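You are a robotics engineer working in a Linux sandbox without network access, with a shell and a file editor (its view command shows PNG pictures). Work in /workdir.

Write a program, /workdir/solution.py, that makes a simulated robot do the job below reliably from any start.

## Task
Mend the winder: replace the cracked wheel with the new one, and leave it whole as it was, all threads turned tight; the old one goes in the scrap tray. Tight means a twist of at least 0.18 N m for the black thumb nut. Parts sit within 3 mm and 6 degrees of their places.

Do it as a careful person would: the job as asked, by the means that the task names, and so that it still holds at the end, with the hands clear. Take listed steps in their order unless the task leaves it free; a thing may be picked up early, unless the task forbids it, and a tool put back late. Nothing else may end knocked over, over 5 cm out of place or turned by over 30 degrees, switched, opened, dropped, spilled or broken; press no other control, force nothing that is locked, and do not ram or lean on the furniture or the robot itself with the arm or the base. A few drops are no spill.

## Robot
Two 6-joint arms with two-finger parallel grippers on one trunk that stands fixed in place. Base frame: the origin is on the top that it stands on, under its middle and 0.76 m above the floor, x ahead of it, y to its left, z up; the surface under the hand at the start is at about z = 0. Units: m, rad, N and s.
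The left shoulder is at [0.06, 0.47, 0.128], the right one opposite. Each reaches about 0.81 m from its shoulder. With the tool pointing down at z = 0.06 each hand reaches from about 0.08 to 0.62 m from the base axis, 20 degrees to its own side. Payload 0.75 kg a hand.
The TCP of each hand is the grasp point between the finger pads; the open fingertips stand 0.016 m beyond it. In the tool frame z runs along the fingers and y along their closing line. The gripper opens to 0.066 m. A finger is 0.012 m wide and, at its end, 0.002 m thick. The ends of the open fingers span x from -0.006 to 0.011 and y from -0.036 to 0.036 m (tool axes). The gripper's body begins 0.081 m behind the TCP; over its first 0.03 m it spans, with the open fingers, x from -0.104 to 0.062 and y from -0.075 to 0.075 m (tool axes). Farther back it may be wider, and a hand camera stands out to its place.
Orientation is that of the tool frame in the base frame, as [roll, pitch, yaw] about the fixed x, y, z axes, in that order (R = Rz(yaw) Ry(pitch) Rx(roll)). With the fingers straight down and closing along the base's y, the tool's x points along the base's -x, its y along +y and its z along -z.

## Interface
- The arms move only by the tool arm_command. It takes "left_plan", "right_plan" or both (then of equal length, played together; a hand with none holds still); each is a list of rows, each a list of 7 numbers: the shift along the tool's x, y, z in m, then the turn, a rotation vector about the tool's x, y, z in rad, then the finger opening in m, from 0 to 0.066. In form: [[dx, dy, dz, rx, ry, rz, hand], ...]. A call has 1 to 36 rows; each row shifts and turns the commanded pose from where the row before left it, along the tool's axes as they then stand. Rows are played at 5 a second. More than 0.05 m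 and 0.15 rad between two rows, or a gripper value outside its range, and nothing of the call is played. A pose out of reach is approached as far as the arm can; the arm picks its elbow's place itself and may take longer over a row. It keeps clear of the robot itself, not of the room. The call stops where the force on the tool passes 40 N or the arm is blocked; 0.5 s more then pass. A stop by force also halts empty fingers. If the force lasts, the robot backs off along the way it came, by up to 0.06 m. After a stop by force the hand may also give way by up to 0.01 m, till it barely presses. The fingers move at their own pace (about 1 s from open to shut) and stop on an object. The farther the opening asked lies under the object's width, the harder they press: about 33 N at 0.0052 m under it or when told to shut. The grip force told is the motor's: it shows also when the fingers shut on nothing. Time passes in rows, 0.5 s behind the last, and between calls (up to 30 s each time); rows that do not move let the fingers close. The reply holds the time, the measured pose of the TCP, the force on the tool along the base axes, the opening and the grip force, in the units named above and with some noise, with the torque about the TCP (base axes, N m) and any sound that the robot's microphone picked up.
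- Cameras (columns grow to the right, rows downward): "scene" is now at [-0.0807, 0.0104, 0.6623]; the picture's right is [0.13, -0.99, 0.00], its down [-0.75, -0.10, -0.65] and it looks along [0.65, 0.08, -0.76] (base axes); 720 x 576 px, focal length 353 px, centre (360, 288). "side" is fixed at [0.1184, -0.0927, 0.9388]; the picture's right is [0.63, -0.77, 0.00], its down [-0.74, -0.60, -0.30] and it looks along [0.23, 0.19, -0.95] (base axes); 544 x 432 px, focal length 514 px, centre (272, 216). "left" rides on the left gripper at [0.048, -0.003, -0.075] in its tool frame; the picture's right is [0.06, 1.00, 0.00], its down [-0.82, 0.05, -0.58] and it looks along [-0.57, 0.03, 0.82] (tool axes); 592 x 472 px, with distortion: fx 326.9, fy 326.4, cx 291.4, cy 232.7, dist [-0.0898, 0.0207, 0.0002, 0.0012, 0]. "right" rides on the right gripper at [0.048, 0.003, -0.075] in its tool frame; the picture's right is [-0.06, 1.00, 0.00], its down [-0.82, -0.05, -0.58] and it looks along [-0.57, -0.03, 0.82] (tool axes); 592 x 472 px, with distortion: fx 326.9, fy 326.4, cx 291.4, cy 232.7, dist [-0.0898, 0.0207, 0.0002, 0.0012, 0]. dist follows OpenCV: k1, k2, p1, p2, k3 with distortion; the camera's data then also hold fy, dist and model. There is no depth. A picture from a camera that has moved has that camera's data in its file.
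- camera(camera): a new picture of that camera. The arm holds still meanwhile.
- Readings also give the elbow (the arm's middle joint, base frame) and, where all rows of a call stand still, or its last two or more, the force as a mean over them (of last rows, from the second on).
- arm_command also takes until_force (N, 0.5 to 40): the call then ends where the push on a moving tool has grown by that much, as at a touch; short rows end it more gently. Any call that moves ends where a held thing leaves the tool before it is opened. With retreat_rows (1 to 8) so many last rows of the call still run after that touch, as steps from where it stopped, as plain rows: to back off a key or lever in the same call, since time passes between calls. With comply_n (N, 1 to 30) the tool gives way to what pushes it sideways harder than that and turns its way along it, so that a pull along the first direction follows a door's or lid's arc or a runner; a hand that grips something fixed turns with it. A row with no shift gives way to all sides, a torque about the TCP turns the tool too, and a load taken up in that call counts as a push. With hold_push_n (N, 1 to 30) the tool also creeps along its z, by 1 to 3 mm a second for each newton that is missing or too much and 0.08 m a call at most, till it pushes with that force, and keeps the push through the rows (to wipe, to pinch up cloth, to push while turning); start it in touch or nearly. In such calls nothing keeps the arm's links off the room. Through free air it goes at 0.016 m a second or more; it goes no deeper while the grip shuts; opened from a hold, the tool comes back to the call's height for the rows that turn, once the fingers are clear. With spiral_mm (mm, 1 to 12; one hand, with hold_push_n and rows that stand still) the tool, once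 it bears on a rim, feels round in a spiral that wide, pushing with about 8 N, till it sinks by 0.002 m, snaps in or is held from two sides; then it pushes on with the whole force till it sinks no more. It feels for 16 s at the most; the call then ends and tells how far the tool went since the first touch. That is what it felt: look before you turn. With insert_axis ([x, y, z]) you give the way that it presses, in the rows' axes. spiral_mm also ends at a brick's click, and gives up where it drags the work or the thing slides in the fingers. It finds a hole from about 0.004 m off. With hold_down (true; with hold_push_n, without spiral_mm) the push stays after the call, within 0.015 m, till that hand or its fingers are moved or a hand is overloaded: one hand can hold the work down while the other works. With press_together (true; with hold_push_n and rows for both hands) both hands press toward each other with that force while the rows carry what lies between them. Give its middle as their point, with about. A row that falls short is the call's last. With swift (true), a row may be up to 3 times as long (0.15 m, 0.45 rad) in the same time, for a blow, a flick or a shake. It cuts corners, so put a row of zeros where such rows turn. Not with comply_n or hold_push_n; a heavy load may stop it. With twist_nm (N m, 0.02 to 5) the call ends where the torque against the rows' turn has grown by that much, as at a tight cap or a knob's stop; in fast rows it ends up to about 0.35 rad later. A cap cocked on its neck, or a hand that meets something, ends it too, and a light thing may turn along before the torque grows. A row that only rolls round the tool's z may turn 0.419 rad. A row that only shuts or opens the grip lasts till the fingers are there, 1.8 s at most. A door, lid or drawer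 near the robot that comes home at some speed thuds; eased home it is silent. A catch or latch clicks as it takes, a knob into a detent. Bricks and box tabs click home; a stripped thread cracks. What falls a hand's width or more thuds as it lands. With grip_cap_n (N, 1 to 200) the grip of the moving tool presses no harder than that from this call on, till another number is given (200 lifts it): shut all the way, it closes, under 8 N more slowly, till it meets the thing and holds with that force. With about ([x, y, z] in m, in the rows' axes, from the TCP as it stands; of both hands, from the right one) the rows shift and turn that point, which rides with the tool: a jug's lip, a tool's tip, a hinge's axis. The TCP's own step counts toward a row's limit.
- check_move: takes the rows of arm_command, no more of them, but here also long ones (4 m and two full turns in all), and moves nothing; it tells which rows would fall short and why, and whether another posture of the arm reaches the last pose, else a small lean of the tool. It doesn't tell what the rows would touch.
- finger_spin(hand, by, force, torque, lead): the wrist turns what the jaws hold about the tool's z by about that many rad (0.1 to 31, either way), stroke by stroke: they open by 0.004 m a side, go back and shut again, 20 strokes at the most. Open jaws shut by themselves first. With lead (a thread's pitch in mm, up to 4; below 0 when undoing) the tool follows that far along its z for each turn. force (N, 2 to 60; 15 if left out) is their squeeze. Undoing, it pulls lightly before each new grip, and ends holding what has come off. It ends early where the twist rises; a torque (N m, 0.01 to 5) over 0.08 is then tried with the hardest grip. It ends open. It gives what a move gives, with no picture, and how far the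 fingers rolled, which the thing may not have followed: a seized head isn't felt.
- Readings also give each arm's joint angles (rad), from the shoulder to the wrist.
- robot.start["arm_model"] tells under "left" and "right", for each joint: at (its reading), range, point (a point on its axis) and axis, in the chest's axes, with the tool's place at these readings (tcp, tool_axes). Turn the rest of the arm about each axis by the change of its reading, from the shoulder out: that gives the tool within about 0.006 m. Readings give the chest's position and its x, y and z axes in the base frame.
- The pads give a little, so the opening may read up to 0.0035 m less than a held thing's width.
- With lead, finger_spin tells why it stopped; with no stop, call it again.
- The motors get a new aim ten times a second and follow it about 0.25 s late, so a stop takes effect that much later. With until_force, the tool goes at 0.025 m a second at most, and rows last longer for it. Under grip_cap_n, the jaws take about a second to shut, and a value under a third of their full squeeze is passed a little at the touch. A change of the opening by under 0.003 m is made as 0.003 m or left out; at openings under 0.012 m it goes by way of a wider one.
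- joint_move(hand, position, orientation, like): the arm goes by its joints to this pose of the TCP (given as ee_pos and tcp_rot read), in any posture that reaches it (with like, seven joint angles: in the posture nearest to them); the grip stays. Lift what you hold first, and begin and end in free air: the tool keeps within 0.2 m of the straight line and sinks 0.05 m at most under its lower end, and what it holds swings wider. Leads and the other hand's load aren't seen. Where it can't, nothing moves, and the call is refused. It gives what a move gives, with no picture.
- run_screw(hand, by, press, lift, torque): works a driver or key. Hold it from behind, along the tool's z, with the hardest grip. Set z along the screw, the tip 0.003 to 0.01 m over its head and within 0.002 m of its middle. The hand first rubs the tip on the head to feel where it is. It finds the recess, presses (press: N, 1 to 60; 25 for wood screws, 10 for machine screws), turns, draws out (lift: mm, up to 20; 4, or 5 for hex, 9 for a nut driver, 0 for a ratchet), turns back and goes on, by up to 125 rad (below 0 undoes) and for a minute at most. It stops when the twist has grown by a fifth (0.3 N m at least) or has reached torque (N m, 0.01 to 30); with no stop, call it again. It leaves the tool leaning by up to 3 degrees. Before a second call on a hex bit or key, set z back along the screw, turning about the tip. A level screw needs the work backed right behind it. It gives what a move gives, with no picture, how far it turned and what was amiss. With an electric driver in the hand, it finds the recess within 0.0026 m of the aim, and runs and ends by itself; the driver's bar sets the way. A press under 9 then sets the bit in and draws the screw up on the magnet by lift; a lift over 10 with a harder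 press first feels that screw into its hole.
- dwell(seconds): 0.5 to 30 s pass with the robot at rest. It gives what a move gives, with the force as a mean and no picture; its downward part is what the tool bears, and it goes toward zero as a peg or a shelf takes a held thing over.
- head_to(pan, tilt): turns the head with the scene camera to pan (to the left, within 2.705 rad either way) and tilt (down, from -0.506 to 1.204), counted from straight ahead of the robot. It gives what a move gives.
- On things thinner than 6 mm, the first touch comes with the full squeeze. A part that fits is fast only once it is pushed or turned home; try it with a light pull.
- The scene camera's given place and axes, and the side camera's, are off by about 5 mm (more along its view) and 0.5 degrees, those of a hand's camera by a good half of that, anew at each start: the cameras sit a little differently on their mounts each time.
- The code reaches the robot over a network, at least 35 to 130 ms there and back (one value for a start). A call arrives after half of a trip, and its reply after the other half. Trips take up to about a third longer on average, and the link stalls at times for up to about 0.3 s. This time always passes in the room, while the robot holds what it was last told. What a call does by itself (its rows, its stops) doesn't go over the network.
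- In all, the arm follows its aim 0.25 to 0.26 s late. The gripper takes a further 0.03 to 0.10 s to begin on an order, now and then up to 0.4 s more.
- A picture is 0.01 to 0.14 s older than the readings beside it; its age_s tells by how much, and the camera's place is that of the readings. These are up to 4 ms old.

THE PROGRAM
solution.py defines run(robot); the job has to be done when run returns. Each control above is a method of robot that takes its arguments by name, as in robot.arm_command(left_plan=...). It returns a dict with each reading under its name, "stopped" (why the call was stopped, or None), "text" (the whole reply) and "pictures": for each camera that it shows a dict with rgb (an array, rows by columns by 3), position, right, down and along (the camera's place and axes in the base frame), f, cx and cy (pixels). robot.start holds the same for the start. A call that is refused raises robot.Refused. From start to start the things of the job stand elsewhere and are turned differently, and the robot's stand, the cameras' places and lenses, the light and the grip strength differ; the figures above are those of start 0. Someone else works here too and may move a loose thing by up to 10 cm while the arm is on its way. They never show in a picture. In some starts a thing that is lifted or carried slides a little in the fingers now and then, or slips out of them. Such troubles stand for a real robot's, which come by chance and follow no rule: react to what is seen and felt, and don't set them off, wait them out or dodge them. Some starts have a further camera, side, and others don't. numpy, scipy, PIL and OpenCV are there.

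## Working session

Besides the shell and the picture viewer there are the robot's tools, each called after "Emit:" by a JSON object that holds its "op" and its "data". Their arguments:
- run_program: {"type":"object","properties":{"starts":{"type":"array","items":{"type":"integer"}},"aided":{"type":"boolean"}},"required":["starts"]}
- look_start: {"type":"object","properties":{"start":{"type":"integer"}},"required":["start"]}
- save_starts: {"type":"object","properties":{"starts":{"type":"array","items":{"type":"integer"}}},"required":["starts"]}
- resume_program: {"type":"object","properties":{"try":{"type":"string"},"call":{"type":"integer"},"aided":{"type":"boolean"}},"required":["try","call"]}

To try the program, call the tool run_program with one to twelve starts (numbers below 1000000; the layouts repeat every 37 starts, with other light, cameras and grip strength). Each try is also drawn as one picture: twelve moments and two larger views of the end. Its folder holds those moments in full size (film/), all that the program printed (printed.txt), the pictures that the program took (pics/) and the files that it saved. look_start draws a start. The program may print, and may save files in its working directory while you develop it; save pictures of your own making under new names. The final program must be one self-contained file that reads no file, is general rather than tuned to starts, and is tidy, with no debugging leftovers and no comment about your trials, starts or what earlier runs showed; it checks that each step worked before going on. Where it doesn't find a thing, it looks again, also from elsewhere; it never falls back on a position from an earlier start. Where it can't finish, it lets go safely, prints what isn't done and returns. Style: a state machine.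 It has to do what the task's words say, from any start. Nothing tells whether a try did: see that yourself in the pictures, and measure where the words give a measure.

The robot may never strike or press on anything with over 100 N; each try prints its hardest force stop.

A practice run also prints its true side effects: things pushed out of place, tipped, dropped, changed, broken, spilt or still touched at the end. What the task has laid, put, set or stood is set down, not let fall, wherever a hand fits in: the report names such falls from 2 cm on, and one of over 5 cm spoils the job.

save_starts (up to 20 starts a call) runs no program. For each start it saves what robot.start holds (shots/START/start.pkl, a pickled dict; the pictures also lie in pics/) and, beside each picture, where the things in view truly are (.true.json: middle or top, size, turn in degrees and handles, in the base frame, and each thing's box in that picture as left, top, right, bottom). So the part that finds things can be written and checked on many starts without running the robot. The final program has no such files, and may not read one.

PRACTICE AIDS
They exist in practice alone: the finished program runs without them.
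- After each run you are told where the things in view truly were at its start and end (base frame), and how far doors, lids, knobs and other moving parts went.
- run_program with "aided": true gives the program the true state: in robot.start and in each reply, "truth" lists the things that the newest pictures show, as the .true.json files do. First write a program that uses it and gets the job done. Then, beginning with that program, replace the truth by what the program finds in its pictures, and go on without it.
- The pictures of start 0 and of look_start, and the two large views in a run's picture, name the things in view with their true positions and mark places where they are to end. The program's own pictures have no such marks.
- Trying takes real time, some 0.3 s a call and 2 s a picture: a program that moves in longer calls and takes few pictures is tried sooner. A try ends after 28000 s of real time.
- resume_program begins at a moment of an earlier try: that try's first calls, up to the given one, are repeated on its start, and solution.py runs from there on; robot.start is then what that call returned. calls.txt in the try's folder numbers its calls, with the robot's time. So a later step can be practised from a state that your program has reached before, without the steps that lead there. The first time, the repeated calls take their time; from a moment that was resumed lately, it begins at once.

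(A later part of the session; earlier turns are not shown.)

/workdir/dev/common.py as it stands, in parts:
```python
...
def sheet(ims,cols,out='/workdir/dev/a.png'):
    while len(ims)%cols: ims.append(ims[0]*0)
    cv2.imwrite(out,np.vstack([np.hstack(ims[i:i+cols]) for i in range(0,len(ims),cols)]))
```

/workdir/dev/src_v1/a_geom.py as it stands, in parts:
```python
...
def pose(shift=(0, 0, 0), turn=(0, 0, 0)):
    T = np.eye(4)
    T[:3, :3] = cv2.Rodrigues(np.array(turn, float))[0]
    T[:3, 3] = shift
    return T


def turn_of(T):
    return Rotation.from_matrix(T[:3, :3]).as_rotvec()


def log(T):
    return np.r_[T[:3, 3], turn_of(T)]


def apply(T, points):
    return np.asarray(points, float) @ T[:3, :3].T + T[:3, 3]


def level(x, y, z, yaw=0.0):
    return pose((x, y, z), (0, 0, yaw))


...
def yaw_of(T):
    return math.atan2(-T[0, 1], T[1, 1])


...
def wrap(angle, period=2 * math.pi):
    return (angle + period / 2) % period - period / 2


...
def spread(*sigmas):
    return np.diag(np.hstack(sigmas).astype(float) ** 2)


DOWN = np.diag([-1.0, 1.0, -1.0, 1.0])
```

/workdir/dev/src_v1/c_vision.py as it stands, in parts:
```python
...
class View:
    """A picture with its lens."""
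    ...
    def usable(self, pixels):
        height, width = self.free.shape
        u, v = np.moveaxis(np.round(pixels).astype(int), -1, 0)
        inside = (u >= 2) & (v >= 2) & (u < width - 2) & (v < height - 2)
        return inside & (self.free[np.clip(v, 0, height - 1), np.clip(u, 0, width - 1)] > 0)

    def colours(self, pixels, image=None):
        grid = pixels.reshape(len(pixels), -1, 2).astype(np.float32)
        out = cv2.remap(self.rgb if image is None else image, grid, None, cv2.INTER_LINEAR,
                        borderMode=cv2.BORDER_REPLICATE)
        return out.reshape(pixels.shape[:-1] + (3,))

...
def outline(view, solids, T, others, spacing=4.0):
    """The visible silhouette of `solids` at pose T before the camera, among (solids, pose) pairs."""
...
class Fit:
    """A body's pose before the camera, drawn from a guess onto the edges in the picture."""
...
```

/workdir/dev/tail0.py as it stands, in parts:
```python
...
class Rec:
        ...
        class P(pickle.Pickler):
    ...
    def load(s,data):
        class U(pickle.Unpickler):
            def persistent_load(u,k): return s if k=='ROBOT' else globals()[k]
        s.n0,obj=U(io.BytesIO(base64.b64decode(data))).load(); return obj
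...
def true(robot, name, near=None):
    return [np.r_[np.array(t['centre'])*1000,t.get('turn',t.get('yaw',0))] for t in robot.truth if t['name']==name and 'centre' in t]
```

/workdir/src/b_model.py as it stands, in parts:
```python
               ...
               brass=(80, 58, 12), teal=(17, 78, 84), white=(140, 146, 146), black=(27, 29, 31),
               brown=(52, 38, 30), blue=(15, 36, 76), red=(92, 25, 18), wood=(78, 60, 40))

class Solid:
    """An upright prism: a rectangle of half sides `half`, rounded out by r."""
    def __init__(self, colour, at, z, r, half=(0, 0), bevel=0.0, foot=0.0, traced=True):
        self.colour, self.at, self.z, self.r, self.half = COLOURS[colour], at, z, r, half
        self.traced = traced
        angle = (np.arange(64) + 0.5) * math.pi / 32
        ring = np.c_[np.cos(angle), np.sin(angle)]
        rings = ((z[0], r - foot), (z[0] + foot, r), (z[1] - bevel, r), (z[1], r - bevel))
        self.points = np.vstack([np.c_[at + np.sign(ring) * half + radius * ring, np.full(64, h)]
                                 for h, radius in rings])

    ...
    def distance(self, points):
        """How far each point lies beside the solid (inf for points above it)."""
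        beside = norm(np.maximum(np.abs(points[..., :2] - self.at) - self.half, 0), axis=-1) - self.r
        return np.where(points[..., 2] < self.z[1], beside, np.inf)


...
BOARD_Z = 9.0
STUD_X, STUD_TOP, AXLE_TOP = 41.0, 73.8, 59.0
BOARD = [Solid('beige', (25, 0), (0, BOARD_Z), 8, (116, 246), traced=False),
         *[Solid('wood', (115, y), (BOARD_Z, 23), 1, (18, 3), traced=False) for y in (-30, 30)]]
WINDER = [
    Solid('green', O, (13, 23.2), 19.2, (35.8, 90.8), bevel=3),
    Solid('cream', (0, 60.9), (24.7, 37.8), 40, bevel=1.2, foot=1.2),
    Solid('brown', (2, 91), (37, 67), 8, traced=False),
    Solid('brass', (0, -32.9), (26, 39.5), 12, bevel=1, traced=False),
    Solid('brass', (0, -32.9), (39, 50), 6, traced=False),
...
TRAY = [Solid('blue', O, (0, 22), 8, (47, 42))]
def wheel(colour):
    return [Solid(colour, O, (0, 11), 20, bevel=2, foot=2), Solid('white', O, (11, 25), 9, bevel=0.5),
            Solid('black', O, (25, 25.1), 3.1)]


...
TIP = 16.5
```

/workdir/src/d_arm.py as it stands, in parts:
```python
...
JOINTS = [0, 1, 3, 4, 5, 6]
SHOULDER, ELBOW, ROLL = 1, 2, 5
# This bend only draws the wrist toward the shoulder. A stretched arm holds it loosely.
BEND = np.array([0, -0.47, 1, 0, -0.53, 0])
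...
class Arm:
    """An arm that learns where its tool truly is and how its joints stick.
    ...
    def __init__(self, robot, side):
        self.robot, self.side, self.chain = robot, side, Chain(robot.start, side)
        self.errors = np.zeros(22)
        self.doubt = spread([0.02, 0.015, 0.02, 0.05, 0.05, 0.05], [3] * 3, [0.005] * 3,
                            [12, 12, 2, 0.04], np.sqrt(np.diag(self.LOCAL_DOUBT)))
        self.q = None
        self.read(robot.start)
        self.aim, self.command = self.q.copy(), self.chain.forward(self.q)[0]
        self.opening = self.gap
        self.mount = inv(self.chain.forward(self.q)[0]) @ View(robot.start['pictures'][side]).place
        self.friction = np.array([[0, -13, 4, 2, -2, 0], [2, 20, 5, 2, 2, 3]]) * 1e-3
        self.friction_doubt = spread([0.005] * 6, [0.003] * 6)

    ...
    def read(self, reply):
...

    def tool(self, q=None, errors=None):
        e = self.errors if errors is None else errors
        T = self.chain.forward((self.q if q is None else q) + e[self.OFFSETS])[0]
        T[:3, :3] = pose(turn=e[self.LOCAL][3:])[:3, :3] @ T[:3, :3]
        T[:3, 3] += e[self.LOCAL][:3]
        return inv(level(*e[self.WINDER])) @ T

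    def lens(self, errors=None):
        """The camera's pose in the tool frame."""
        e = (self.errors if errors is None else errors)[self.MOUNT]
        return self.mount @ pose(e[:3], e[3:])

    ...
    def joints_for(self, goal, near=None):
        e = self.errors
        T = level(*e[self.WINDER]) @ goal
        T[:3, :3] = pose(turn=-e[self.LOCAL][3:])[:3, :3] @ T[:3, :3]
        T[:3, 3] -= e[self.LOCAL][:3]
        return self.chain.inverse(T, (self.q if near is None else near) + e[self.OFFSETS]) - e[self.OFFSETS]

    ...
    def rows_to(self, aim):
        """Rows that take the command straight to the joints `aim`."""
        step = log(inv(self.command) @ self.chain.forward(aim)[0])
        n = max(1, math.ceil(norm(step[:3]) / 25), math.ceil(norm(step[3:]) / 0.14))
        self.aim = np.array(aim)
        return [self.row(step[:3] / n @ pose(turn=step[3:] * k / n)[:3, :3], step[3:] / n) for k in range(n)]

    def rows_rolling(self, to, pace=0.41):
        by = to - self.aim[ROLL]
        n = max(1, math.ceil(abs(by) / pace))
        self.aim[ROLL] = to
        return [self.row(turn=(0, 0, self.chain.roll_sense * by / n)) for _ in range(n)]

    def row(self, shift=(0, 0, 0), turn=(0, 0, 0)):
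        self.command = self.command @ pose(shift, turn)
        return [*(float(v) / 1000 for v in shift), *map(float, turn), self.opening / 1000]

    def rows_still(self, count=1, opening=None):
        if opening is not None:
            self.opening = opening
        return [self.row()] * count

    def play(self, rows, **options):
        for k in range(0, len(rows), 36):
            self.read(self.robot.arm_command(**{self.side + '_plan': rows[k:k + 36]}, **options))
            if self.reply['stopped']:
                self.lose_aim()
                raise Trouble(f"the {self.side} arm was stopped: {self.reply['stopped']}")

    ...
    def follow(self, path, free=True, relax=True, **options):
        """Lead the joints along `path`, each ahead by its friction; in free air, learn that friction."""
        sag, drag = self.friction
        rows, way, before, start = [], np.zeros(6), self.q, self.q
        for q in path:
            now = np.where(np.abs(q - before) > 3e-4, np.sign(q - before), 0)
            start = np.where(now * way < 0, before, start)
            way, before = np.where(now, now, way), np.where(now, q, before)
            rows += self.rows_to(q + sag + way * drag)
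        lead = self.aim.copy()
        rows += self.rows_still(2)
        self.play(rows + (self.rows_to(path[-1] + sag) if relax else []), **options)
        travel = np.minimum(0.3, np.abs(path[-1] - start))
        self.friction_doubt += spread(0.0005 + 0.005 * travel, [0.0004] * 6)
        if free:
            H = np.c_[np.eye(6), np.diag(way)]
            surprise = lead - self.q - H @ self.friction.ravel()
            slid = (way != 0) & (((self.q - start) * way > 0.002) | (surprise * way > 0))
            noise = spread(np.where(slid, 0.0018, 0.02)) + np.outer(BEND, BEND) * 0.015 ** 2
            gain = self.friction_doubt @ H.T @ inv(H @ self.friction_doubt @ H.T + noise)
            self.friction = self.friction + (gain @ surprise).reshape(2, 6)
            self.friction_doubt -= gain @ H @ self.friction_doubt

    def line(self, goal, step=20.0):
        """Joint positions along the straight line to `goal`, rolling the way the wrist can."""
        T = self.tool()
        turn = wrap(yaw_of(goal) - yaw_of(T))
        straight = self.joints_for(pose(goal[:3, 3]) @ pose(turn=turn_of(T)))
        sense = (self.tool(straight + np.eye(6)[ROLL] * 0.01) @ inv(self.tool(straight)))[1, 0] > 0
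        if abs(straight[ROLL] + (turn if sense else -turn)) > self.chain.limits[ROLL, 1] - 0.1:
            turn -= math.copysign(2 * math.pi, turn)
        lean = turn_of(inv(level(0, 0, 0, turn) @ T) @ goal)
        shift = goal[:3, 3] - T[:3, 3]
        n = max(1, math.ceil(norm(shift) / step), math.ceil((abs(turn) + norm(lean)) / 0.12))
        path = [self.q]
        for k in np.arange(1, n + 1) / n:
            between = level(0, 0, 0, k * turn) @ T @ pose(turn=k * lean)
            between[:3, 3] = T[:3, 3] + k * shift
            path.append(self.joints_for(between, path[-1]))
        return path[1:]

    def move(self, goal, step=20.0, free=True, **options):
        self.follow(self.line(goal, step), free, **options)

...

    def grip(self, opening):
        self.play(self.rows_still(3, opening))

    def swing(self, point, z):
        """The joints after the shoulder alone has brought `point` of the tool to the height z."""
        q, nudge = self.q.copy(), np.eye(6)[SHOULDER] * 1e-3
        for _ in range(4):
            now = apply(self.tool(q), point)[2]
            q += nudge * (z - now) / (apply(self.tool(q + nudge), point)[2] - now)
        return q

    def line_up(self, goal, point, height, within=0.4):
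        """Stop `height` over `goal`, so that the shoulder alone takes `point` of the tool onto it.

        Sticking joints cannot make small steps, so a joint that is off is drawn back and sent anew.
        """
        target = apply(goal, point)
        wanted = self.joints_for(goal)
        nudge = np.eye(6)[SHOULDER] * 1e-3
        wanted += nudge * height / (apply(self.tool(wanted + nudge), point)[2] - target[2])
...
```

```bash
cd /workdir; cat >> src/c_vision.py <<'E'


# Each colour's hue as log(red / green) and log(blue / green), and how far it may stray.
HUES = dict(green=(-0.62, -0.38, 0.25), red=(1.25, -0.28, 0.4), blue=(-0.72, 0.7, 0.35),
            brown=(0.36, -0.25, 0.14), beige=(0.04, -0.2, 0.1), steel=(-0.08, 0.07, 0.13),
            black=(-0.08, 0.07, 0.4))


class Chart:
    """A picture redrawn as seen from above, on the plane at height z round `centre`."""
    CELL = 2.0

    def __init__(self, view, eye, centre, half, z):
        self.xy = self.grid(half) + centre[:2]
        flat = self.xy.reshape(-1, 2)
        seen = apply(inv(eye), np.c_[flat, np.full(len(flat), z)])
        pixels = view.pixels(seen).reshape(self.xy.shape)
        ahead = np.abs(seen[:, :2]).max(1) < 1.3 * seen[:, 2]
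        self.valid = (view.usable(pixels) & ahead.reshape(self.xy.shape[:2])).astype(np.float32)
        rgb = view.colours(pixels, cv2.GaussianBlur(view.rgb, (0, 0), 0.7)) + 1
        self.light = rgb.mean(2)
        self.hue = np.log(rgb[..., ::2] / rgb[..., 1:2])
        self.board_light = np.median(self.light)
        for _ in range(3):
            board = self.likeness('beige') > 0.3
            if board.sum() > 300:
                self.hue -= np.median(self.hue[board], 0) - HUES['beige'][:2]
                self.board_light = np.median(self.light[board])

    def grid(self, half):
        steps = np.arange(-int(half / self.CELL), int(half / self.CELL) + 1) * self.CELL
        return np.stack(np.meshgrid(steps, steps, indexing='ij'), -1)

    def likeness(self, colour):
        *hue, stray = HUES[colour]
        like = np.exp(-0.5 * (norm(self.hue - hue, axis=2) / stray) ** 4)
        shade = self.light / self.board_light
        like *= np.clip((0.75 - shade) / 0.25 if colour == 'black' else (shade - 0.15) / 0.15, 0, 1)
        return (like * self.valid).astype(np.float32)

    def mean(self, image, mask):
        total, seen = (cv2.filter2D(v, -1, mask.astype(np.float32), borderType=cv2.BORDER_CONSTANT)
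                       for v in (image, self.valid))
        return total / np.maximum(seen, 0.5 * mask.sum())

    def matches(self, solids, yaws=(0.0,)):
        """Score, x, y and yaw of the best places for the first solid, with the second standing on it."""
        body = solids[0]
        like = self.likeness(body.name)
        cells = self.grid(body.r + norm(body.half) + 10)
        scores = []
        for yaw in yaws:
            points = np.dstack([cells @ level(0, 0, 0, yaw)[:2, :2], np.zeros(cells.shape[:2])])
            beside = body.distance(points)
            covered = (solids[1].distance(points) < 0) if len(solids) > 1 else np.zeros(beside.shape, bool)
            scores.append(self.mean(like, (beside < 0) & ~covered)
                          - self.mean(like, ((beside > 1) & (beside < 9)) | covered))
        best, turn = np.max(scores, 0), np.argmax(scores, 0)
        found = []
        while best.max() > 0.3 and len(found) < 4:
            cell = np.unravel_index(best.argmax(), best.shape)
            found.append((best[cell], *self.xy[cell], yaws[turn[cell]]))
            best[norm(self.xy - self.xy[cell], axis=2) < 1.5 * body.r + norm(body.half)] = 0
        return found
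E
sed -i "s/        self.colour, self.at, self.z, self.r, self.half = COLOURS\[colour\], at, z, r, half/        self.name, self.colour, self.traced = colour, COLOURS[colour], traced\n        self.at, self.z, self.r, self.half = at, z, r, half/; /^        self.traced = traced$/d; s/STUD_X, STUD_TOP, AXLE_TOP = 41.0, 73.8, 59.0/STUD_X, STUD_TOP, AXLE_TOP = 41.0, 73.0, 59.0/" src/b_model.py
cat > dev/t5.py <<'E'
exec(open('/workdir/dev/common.py').read())
import json,time
ims=[]
for n in range(37):
    s=pickle.load(open(f'/workdir/shots/{n}/start.pkl','rb')); v=View(s['pictures']['scene'])
    tr={t['name']:np.array(t['centre'])*1000 for t in json.load(open(glob.glob(f'/workdir/shots/{n}/pics/*scene.true.json')[0]))['things'] if 'centre' in t}
    t0=time.time()
    c=Chart(v,v.place,(300,0),300,26); m=c.matches(WINDER,np.arange(-36,36)*np.pi/36)
    _,x,y,yaw=m[0]; m2=Chart(v,v.place,(x,y),150,26).matches(WINDER,yaw+np.arange(-4,5)*0.015); _,x,y,yaw=m2[0]
    eye=inv(level(x,y,0,yaw))@v.place
    W=tr['bobbin winder']
    f=Fit(v,lambda T: outline(v,WINDER,T,[(BOARD,T)],2),inv(eye),spread([5,5,4],[.01,.01,.04]),(4,2.5,2))
    eye2=inv(f.pose); P=v.place@f.pose
    out=f'{n} W {m2[0][0]:.2f}/{len(m)} {np.array([x,y])-W[:2]} {yaw:.3f} fit {f.share:.2f} {P[:3,3]-[*W[:2],0]} {yaw_of(P):.3f}'
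    for name,sol,z in (('new wheel',wheel('red'),17),('scrap tray',TRAY,24)):
        m=Chart(v,eye2,(0,0),380,z).matches(sol,(0.0,) if z<20 else np.arange(-6,6)*np.pi/12)
        out+=f' | {m[0][0]:.2f}/{len(m)} {np.array(m[0][1:3])-(tr[name]-W)[:2]} {m[0][3]:.2f}'
    print(out,'%.1fs'%(time.time()-t0))
    if n%6==0:
        c=Chart(v,eye2,(0,0),300,9); ims.append(cv2.resize((np.dstack([c.likeness('blue'),c.likeness('beige'),c.likeness('red')+c.likeness('black')*.6]).clip(0,1)*255).astype(np.uint8)[::-1,::-1],(450,450)))
sheet(ims,4)
E
python3 dev/t5.py
```

```text
0 W 0.53/2 [-5. -6.] -0.015 fit 0.98 [-0.34 -6.94 -0.17] -0.009 | 0.59/1 [2. 1.] 0.00 | 0.81/1 [-3. -1.] 0.00 2.4s
1 W 0.53/1 [1. 4.] -0.030 fit 0.97 [3.55 3.04 2.3 ] -0.011 | 0.57/1 [2. 1.] 0.00 | 0.80/1 [-3.  1.] 0.00 2.3s
2 W 0.52/1 [-5.  4.] -0.015 fit 0.95 [-1.01  4.07  2.37] -0.013 | 0.54/1 [2. 1.] 0.00 | 0.76/1 [-3.  1.] 0.00 2.3s
3 W 0.51/1 [-1. -4.] -0.015 fit 0.98 [ 3.14 -4.8   2.35] -0.009 | 0.50/1 [ 0. -1.] 0.00 | 0.75/1 [-1. -1.] 0.00 2.3s
4 W 0.50/1 [-1.  0.] -0.015 fit 0.95 [ 1.74 -0.49  3.28] -0.005 | 0.49/1 [ 2. -1.] 0.00 | 0.79/1 [-3.  1.] 0.00 2.4s
5 W 0.57/1 [-5.  4.] -0.015 fit 0.98 [-3.24  3.31  5.23] -0.007 | 0.63/1 [ 2. -1.] 0.00 | 0.84/1 [-1.  1.] 0.00 2.4s
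6 W 0.54/1 [-3.  2.] -0.015 fit 0.96 [0.03 1.38 2.01] -0.019 | 0.56/1 [2. 1.] 0.00 | 0.79/1 [-1.  1.] 0.00 2.3s
7 W 0.52/1 [-7. -4.] -0.015 fit 0.98 [-1.45 -3.1   0.29] -0.000 | 0.58/1 [0. 1.] 0.00 | 0.77/1 [-1. -1.] 0.00 2.4s
8 W 0.51/1 [-13.   0.] -0.015 fit 0.97 [-8.28 -0.47  2.28] -0.004 | 0.54/1 [0. 1.] 0.00 | 0.80/1 [-1.  1.] 0.00 2.4s
9 W 0.54/1 [-11.   0.] -0.030 fit 0.96 [-7.16  0.55  3.39] -0.016 | 0.56/1 [2. 1.] 0.00 | 0.83/1 [-1.  1.] 0.00 2.4s
10 W 0.53/1 [-13.  -6.] -0.030 fit 0.94 [-8.17 -4.07 -1.1 ] -0.010 | 0.62/1 [0. 3.] 0.00 | 0.80/1 [-1. -3.] 0.00 2.6s
11 W 0.53/1 [-1.  2.] -0.015 fit 0.98 [2.35 2.96 3.2 ] -0.005 | 0.57/1 [2. 1.] 0.00 | 0.83/1 [-1.  1.] 0.00 2.3s
12 W 0.55/1 [-3. -6.] -0.015 fit 0.98 [-0.88 -5.66  3.33] -0.010 | 0.58/1 [ 2. -1.] 0.00 | 0.79/1 [-1.  1.] 0.00 2.3s
13 W 0.53/1 [ -5. -10.] -0.015 fit 0.98 [ -2.98 -11.23   4.7 ] -0.002 | 0.62/1 [ 2. -1.] 0.00 | 0.79/1 [-1.  1.] 0.00 2.3s
14 W 0.53/1 [-1.  4.] -0.015 fit 0.95 [3.25 2.7  3.16] -0.014 | 0.55/1 [0. 1.] 0.00 | 0.85/1 [-1.  1.] 0.00 2.3s
15 W 0.52/1 [3. 2.] -0.015 fit 0.97 [3.02 2.1  6.71] -0.001 | 0.60/1 [ 2. -1.] 0.00 | 0.83/1 [-3.  1.] 0.00 2.3s
16 W 0.54/1 [ 1. -2.] -0.015 fit 0.96 [ 3.1  -2.08  4.59] -0.006 | 0.58/1 [ 0. -1.] 0.00 | 0.78/1 [-1.  1.] 0.00 2.4s
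17 W 0.52/1 [-3. -4.] -0.015 fit 0.96 [ 0.28 -3.88  1.91] -0.020 | 0.55/1 [2. 1.] 0.00 | 0.78/1 [-1. -1.] 0.00 2.4s
18 W 0.49/1 [-1. -6.] -0.015 fit 0.85 [ 1.85 -5.71  3.04] -0.021 | 0.51/1 [ 2. -1.] 0.00 | 0.73/1 [-3.  1.] 0.00 2.4s
19 W 0.53/1 [ -5. -12.] -0.015 fit 0.98 [ -0.13 -11.18  -0.24] -0.003 | 0.61/1 [0. 1.] 0.00 | 0.79/1 [-1. -1.] 0.00 2.4s
20 W 0.53/1 [-5.  4.] -0.030 fit 0.97 [-1.53  4.83  2.02] -0.018 | 0.62/1 [2. 1.] 0.00 | 0.80/1 [-1.  1.] 0.00 2.6s
21 W 0.53/1 [-9.  4.] -0.015 fit 0.99 [-5.33  4.27  2.68] -0.001 | 0.63/1 [0. 1.] 0.00 | 0.82/1 [-1.  1.] 0.00 2.7s
22 W 0.51/1 [3. 2.] -0.015 fit 0.90 [4.45 1.25 6.75] -0.013 | 0.65/1 [ 2. -1.] 0.00 | 0.80/1 [-3.  1.] 0.00 2.4s
23 W 0.50/1 [5. 6.] -0.015 fit 0.92 [5.15 5.62 7.37] -0.011 | 0.63/1 [ 2. -1.] 0.00 | 0.81/1 [-3.  3.] 0.00 2.5s
24 W 0.52/1 [-3. -8.] -0.015 fit 0.86 [-1.77 -9.39  8.63] 0.008 | 0.58/1 [-2. -1.] 0.00 | 0.81/1 [-1.  1.] 0.00 2.4s
25 W 0.51/1 [7. 6.] -0.015 fit 0.98 [8.03 6.15 6.41] 0.000 | 0.63/1 [ 0. -1.] 0.00 | 0.80/1 [-3.  1.] 0.00 2.3s
26 W 0.51/1 [-3.  2.] -0.015 fit 0.93 [-1.37  1.8   4.82] -0.013 | 0.52/1 [ 2. -1.] 0.00 | 0.75/1 [-3.  1.] 0.00 2.4s
27 W 0.53/1 [-11.   2.] -0.015 fit 0.98 [-8.97  2.11  4.04] -0.001 | 0.61/1 [-2.  1.] 0.00 | 0.74/1 [-1.  1.] 0.00 2.4s
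28 W 0.51/1 [-11.   0.] -0.015 fit 0.98 [-7.31 -0.4   2.58] -0.007 | 0.53/1 [0. 1.] 0.00 | 0.80/1 [-1.  1.] 0.00 2.3s
29 W 0.54/1 [-5.  2.] -0.015 fit 0.98 [-1.29  1.1   1.08] -0.011 | 0.61/1 [0. 1.] 0.00 | 0.80/1 [-3.  1.] 0.00 2.4s
30 W 0.54/1 [-11.  10.] -0.015 fit 0.98 [-6.36 11.25 -0.11] -0.004 | 0.61/1 [2. 1.] 0.00 | 0.80/1 [-1. -1.] 0.00 2.4s
31 W 0.53/1 [-3.  0.] -0.030 fit 0.95 [-0.66  0.15  2.58] -0.009 | 0.55/1 [0. 1.] 0.00 | 0.77/1 [-1.  1.] 0.00 2.5s
32 W 0.51/1 [1. 6.] -0.015 fit 0.97 [4.51 6.57 2.33] -0.012 | 0.56/1 [0. 1.] 0.00 | 0.77/1 [-1.  1.] 0.00 2.4s
33 W 0.54/1 [-3.  0.] -0.015 fit 0.98 [ 0.04 -1.07  3.05] -0.010 | 0.60/1 [ 2. -1.] 0.00 | 0.81/1 [-3.  1.] 0.00 2.3s
34 W 0.53/1 [3. 0.] -0.015 fit 0.98 [4.02 0.7  5.14] 0.002 | 0.58/1 [-2. -1.] 0.00 | 0.73/1 [1. 1.] 0.00 2.3s
35 W 0.51/1 [-1.  8.] -0.015 fit 0.90 [1.46 7.44 2.57] -0.014 | 0.46/1 [ 2. -1.] 0.00 | 0.77/1 [-3.  1.] 0.00 2.3s
36 W 0.52/1 [-15.  -2.] -0.030 fit 0.89 [-10.68   0.02  -2.18] -0.006 | 0.52/1 [0. 1.] 0.00 | 0.76/1 [-1. -3.] 0.00 2.3s
```

View /workdir/dev/a.png

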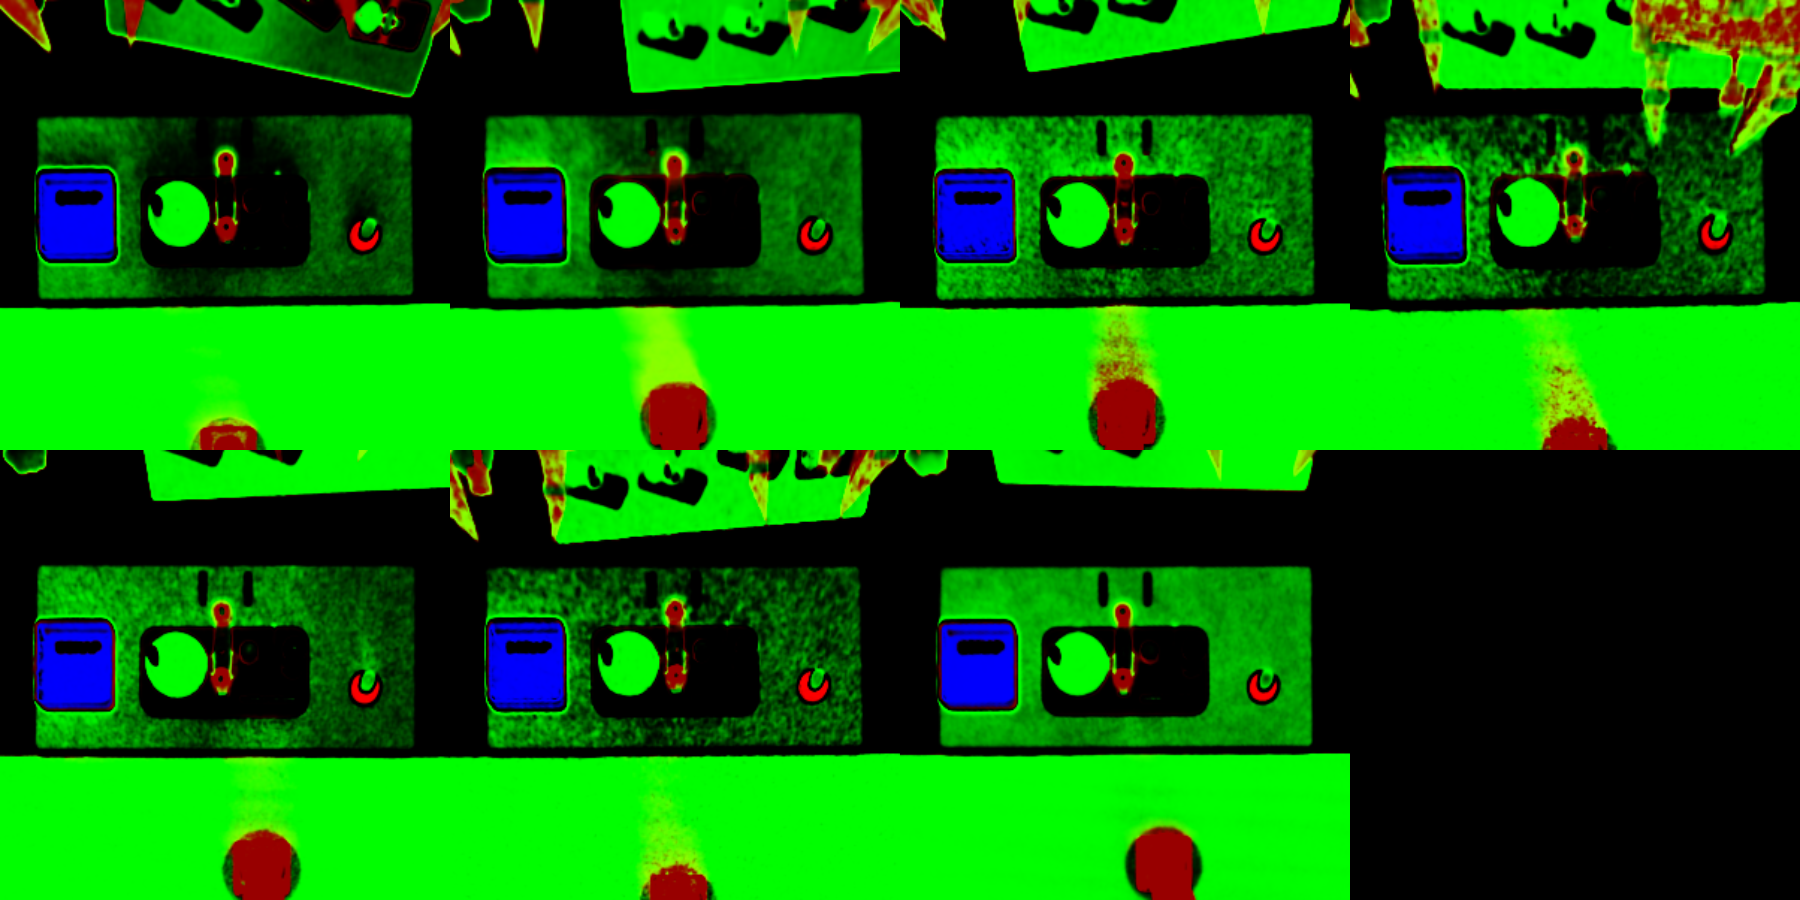

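```bash
cd /workdir; python3 - <<'E'
s=open('src/c_vision.py').read()
old=s[s.index("        self.board_light = np.median(self.light)\n"):s.index("    def grid(self, half):")]
new='''        self.board_light = np.median(self.light)

    def balance(self):
        """Judge hue and brightness against the work board, which lies round the winder."""
        points = np.dstack([self.xy, np.zeros(self.valid.shape)])
        board = (BOARD[0].distance(points) < 0) & (WINDER[0].distance(points) > 10) & (self.valid > 0)
        board &= norm(self.hue - HUES['beige'][:2], axis=2) < 0.25
        if board.sum() > 300:
            self.hue -= np.median(self.hue[board], 0) - HUES['beige'][:2]
            self.board_light = np.median(self.light[board])
        return self

'''
s=s.replace(old,new)
s=s.replace("beige=(0.04, -0.2, 0.1)","beige=(0.04, -0.2, 0.15)")
open('src/c_vision.py','w').write(s)

s=open('src/b_model.py').read()
s=s.replace("""         *[Solid('wood', (115, y), (BOARD_Z, 23), 1, (18, 3), traced=False) for y in (-30, 30)]]""",
"""         *[Solid('wood', (115, y), (BOARD_Z, 23), 1, (18, 3), traced=False) for y in (-30, 30)],
         Solid('table', O, (-1, 0), 2000, traced=False)]""")
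s=s.replace("wood=(78, 60, 40))","wood=(78, 60, 40),\n               table=(75, 66, 52))")
s+='''TIPS = (0, 0, TIP)


def finger_hull(gap):
    """Points on both fingers in the tool frame."""
    return np.array([(x, side * (gap / 2 + out), TIP - h) for h in range(0, 80, 4) for side in (-1, 1)
                     for x in np.linspace(-2 - 0.33 * h, 8 + 0.2 * h, 3) for out in (0, 2.55 + 0.45 * h)])
'''
open('src/b_model.py','w').write(s)

s=open('src/d_arm.py').read()
s=s.replace("""                            [12, 12, 2, 0.04], np.sqrt(np.diag(self.LOCAL_DOUBT)))
        self.q = None""","""                            [0] * 4, np.sqrt(np.diag(self.LOCAL_DOUBT)))
        self.q, self.calibrated = None, False""")
s=s.replace("""    def tool(self, q=None, errors=None):""","""    def assume_winder(self, place):
        self.errors[self.WINDER] = *place[:2, 3], 0, yaw_of(place)
        self.doubt[self.WINDER], self.doubt[:, self.WINDER] = 0, 0
        self.doubt[self.WINDER, self.WINDER] = spread([10, 10, 2, 0.03])
        self.calibrated = False

    def doubt_winder(self, by):
        self.doubt[self.WINDER, self.WINDER] += spread([by, by, 0, by / 100])

    def from_base(self, T):
        return inv(level(*self.errors[self.WINDER])) @ T

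    def shoulder(self):
        return self.from_base(pose(self.chain.points[SHOULDER]))[:2, 3]

    def span(self, place):
        return norm(place[:2, 3] - self.shoulder())

    def roll_for(self, goal):
        \"\"\"About where the wrist's roll stands at an upright tool pose.\"\"\"
        def twist(T):
            x, y = T[:2, 3] - self.shoulder()
            return math.atan2(y, x) - yaw_of(T)
        return wrap(self.q[ROLL] + self.chain.roll_sense * (twist(goal) - twist(self.tool())))

    def tool(self, q=None, errors=None):""")
s=s.replace("""        return inv(level(*e[self.WINDER])) @ T

    def lens""","""        return inv(level(*e[self.WINDER])) @ T

    def height(self, point=TIPS):
        return apply(self.tool(), point)[2]

    def lens""")
s=s.replace("""    def rows_rolling(self, to, pace=0.41):
        by = to - self.aim[ROLL]
        n = max(1, math.ceil(abs(by) / pace))
        self.aim[ROLL] = to
        return [self.row(turn=(0, 0, self.chain.roll_sense * by / n)) for _ in range(n)]
""","""    def rows_rolling(self, by):
        \"\"\"Rows that roll the tool clockwise, as seen from above.\"\"\"
        n = max(1, math.ceil(abs(by) / 0.41))
        self.aim[ROLL] += self.chain.roll_sense * by
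        return [self.row(turn=(0, 0, by / n)) for _ in range(n)]

    def roll(self):
        return self.chain.roll_sense * self.aim[ROLL]
""")
s=s.replace("""            self.friction = self.friction + (gain @ surprise).reshape(2, 6)
""","""            self.friction = self.friction + (gain @ surprise).reshape(2, 6)
            self.friction[1] = np.maximum(self.friction[1], 0.0005)
""")
s=s.replace("""    def grip(self, opening):
        self.play(self.rows_still(3, opening))
""","""    def grip(self, opening, cap=200):
        self.play(self.rows_still(3, opening), grip_cap_n=cap)

    def rows_bearing(self, load=0.0):
        \"\"\"Rows after which the arm only carries itself, or with `load` leans down on its shoulder.\"\"\"
        aim = self.q + self.friction[0]
        aim[SHOULDER] += load
        return self.rows_to(aim)
""")
a=s.index("    def line_up(")
s=s[:a]+'''    def miss(self, goal, point):
        """How far beside its place in `goal` the shoulder alone would bring `point` of the tool."""
        target = apply(goal, point)
        return (target - apply(self.tool(self.swing(point, target[2])), point))[:2]

    def wrist_for(self, point, shift):
        """The change of the two wrist joints that moves `point` of the tool sideways by `shift`."""
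        here = apply(self.tool(), point)
        J = np.stack([apply(self.tool(self.q + np.eye(6)[j] * 1e-3), point) - here for j in WRIST], 1)
        change = np.zeros(6)
        change[WRIST] = np.linalg.lstsq(J[:2] / 1e-3, shift, rcond=None)[0]
        return change

    def line_up(self, goal, point, height, within=1.0):
        """Stop `height` over `goal`, so that the shoulder alone takes `point` of the tool onto it.

        Sticking joints cannot make small steps, so a joint that is off is drawn back and sent anew.
        """
        z = apply(goal, point)[2]
        wanted = self.joints_for(goal)
        nudge = np.eye(6)[SHOULDER] * 1e-3
        wanted += nudge * height / (apply(self.tool(wanted + nudge), point)[2] - z)
        if np.abs(wanted - self.q).max() > 0.04:
            self.move(self.tool(wanted), step=10)
        for k in range(14):
            miss = self.miss(goal, point)
            off = wanted - self.q
            if abs(off[ELBOW]) < 0.04:
                off -= off[ELBOW] * BEND
            coarse = np.abs(off) > [0.005, 1, 0.001, 0.018, 0.02, 0.008]
            coarse[SHOULDER] = not -3 < self.height(point) - z - height < 6
            if not coarse.any():
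                if norm(miss) < within * (1 + k / 14):
                    return
                off = self.wrist_for(point, miss)
                coarse = np.abs(off) > 0.35 * np.abs(off).max()
            end = self.q + off * coarse
            run_up = np.where(coarse & (np.abs(off) < 0.012), end - 0.016 * np.sign(off), (self.q + end) / 2)
            self.follow([run_up, run_up, (run_up + end) / 2, end])

    def sink(self, point, z, press=0.0):
        """Lower `point` of the tool to z with the shoulder alone; `press` aims that much lower."""
        end = self.swing(point, z - press)
        n = max(2, math.ceil(abs(end[SHOULDER] - self.q[SHOULDER]) / 0.006))
        self.follow([self.q + (end - self.q) * k / n for k in range(1, n + 1)], free=not press, relax=not press)
        return self.height(point)

    def rub(self, point, target, radius):
        """Keep pressing and rub `point` of the tool round in circles that drift toward `target`."""
        miss = (target - apply(self.tool(), point))[:2]
        middle = self.aim.copy()
        middle[WRIST] = (self.q + self.friction[0] + self.wrist_for(point, np.clip(1.5 * miss, -4, 4)))[WRIST]
        rows = []
        for angle in np.arange(16) * math.pi / 4:
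            rows += self.rows_to(middle + self.wrist_for(point, radius * np.array([np.cos(angle), np.sin(angle)])))
        self.play(rows + self.rows_to(middle) + self.rows_still())
        return self.height(point)
'''
s=s.replace("SHOULDER, ELBOW, ROLL = 1, 2, 5","SHOULDER, ELBOW, WRIST, ROLL = 1, 2, [3, 4], 5")
old=s[s.index("        T = self.tool()\n        turn = wrap("):s.index("        lean = turn_of(inv(level")]
new='''        T = self.tool()
        turn = wrap(yaw_of(goal) - yaw_of(T))
        straight = self.roll_for(pose(goal[:3, 3] - T[:3, 3]) @ T)
        straight = self.q[ROLL] + wrap(straight - self.q[ROLL])
        if abs(straight - self.chain.roll_sense * turn) > self.chain.limits[ROLL, 1] - 0.1:
            turn -= math.copysign(2 * math.pi, turn)
'''
print(old)
s=s.replace(old,new)
open('src/d_arm.py','w').write(s)
E
cat > dev/t6.py <<'E'
exec(open('/workdir/dev/common.py').read())
class R: start=pickle.load(open('/workdir/shots/0/start.pkl','rb'))
for side in ('left','right'):
    a=Arm(R,side); a.assume_winder(level(315,0,0,0.1))
    print(side,a.chain.axes[[0,ROLL]],a.chain.tool[:3,2],a.q)
    for g in [(0,0,100,0),(0,0,100,1),(-50,60,100,-1.5),(-80,-80,100,2.5),(-80,0,100,-2.9)]:
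        T=level(*g)@DOWN; print(g,round(a.roll_for(T),2),a.line(T)[-1][ROLL].round(2))
E
python3 dev/t6.py
```

```text
        T = self.tool()
        turn = wrap(yaw_of(goal) - yaw_of(T))
        straight = self.joints_for(pose(goal[:3, 3]) @ pose(turn=turn_of(T)))
        sense = (self.tool(straight + np.eye(6)[ROLL] * 0.01) @ inv(self.tool(straight)))[1, 0] > 0
        if abs(straight[ROLL] + (turn if sense else -turn)) > self.chain.limits[ROLL, 1] - 0.1:
            turn -= math.copysign(2 * math.pi, turn)

left [[ 0.    0.   -1.  ]
 [ 0.01 -0.01  1.  ]] [-0.01  0.01 -1.  ] [ 0.9   0.31  1.04 -0.    1.8   0.9 ]
(0, 0, 100, 0) 1.17 1.17
(0, 0, 100, 1) 2.17 2.17
(-50, 60, 100, -1.5) -0.28 -0.28Traceback (most recent call last):
  File "/workdir/dev/t6.py", line 7, in <module>
    T=level(*g)@DOWN; print(g,round(a.roll_for(T),2),a.line(T)[-1][ROLL].round(2))
                                                     ~~~~~~^^^
  File "<string>", line 643, in line
  File "<string>", line 547, in joints_for
  File "<string>", line 451, in inverse
Trouble: a pose is out of reach
```

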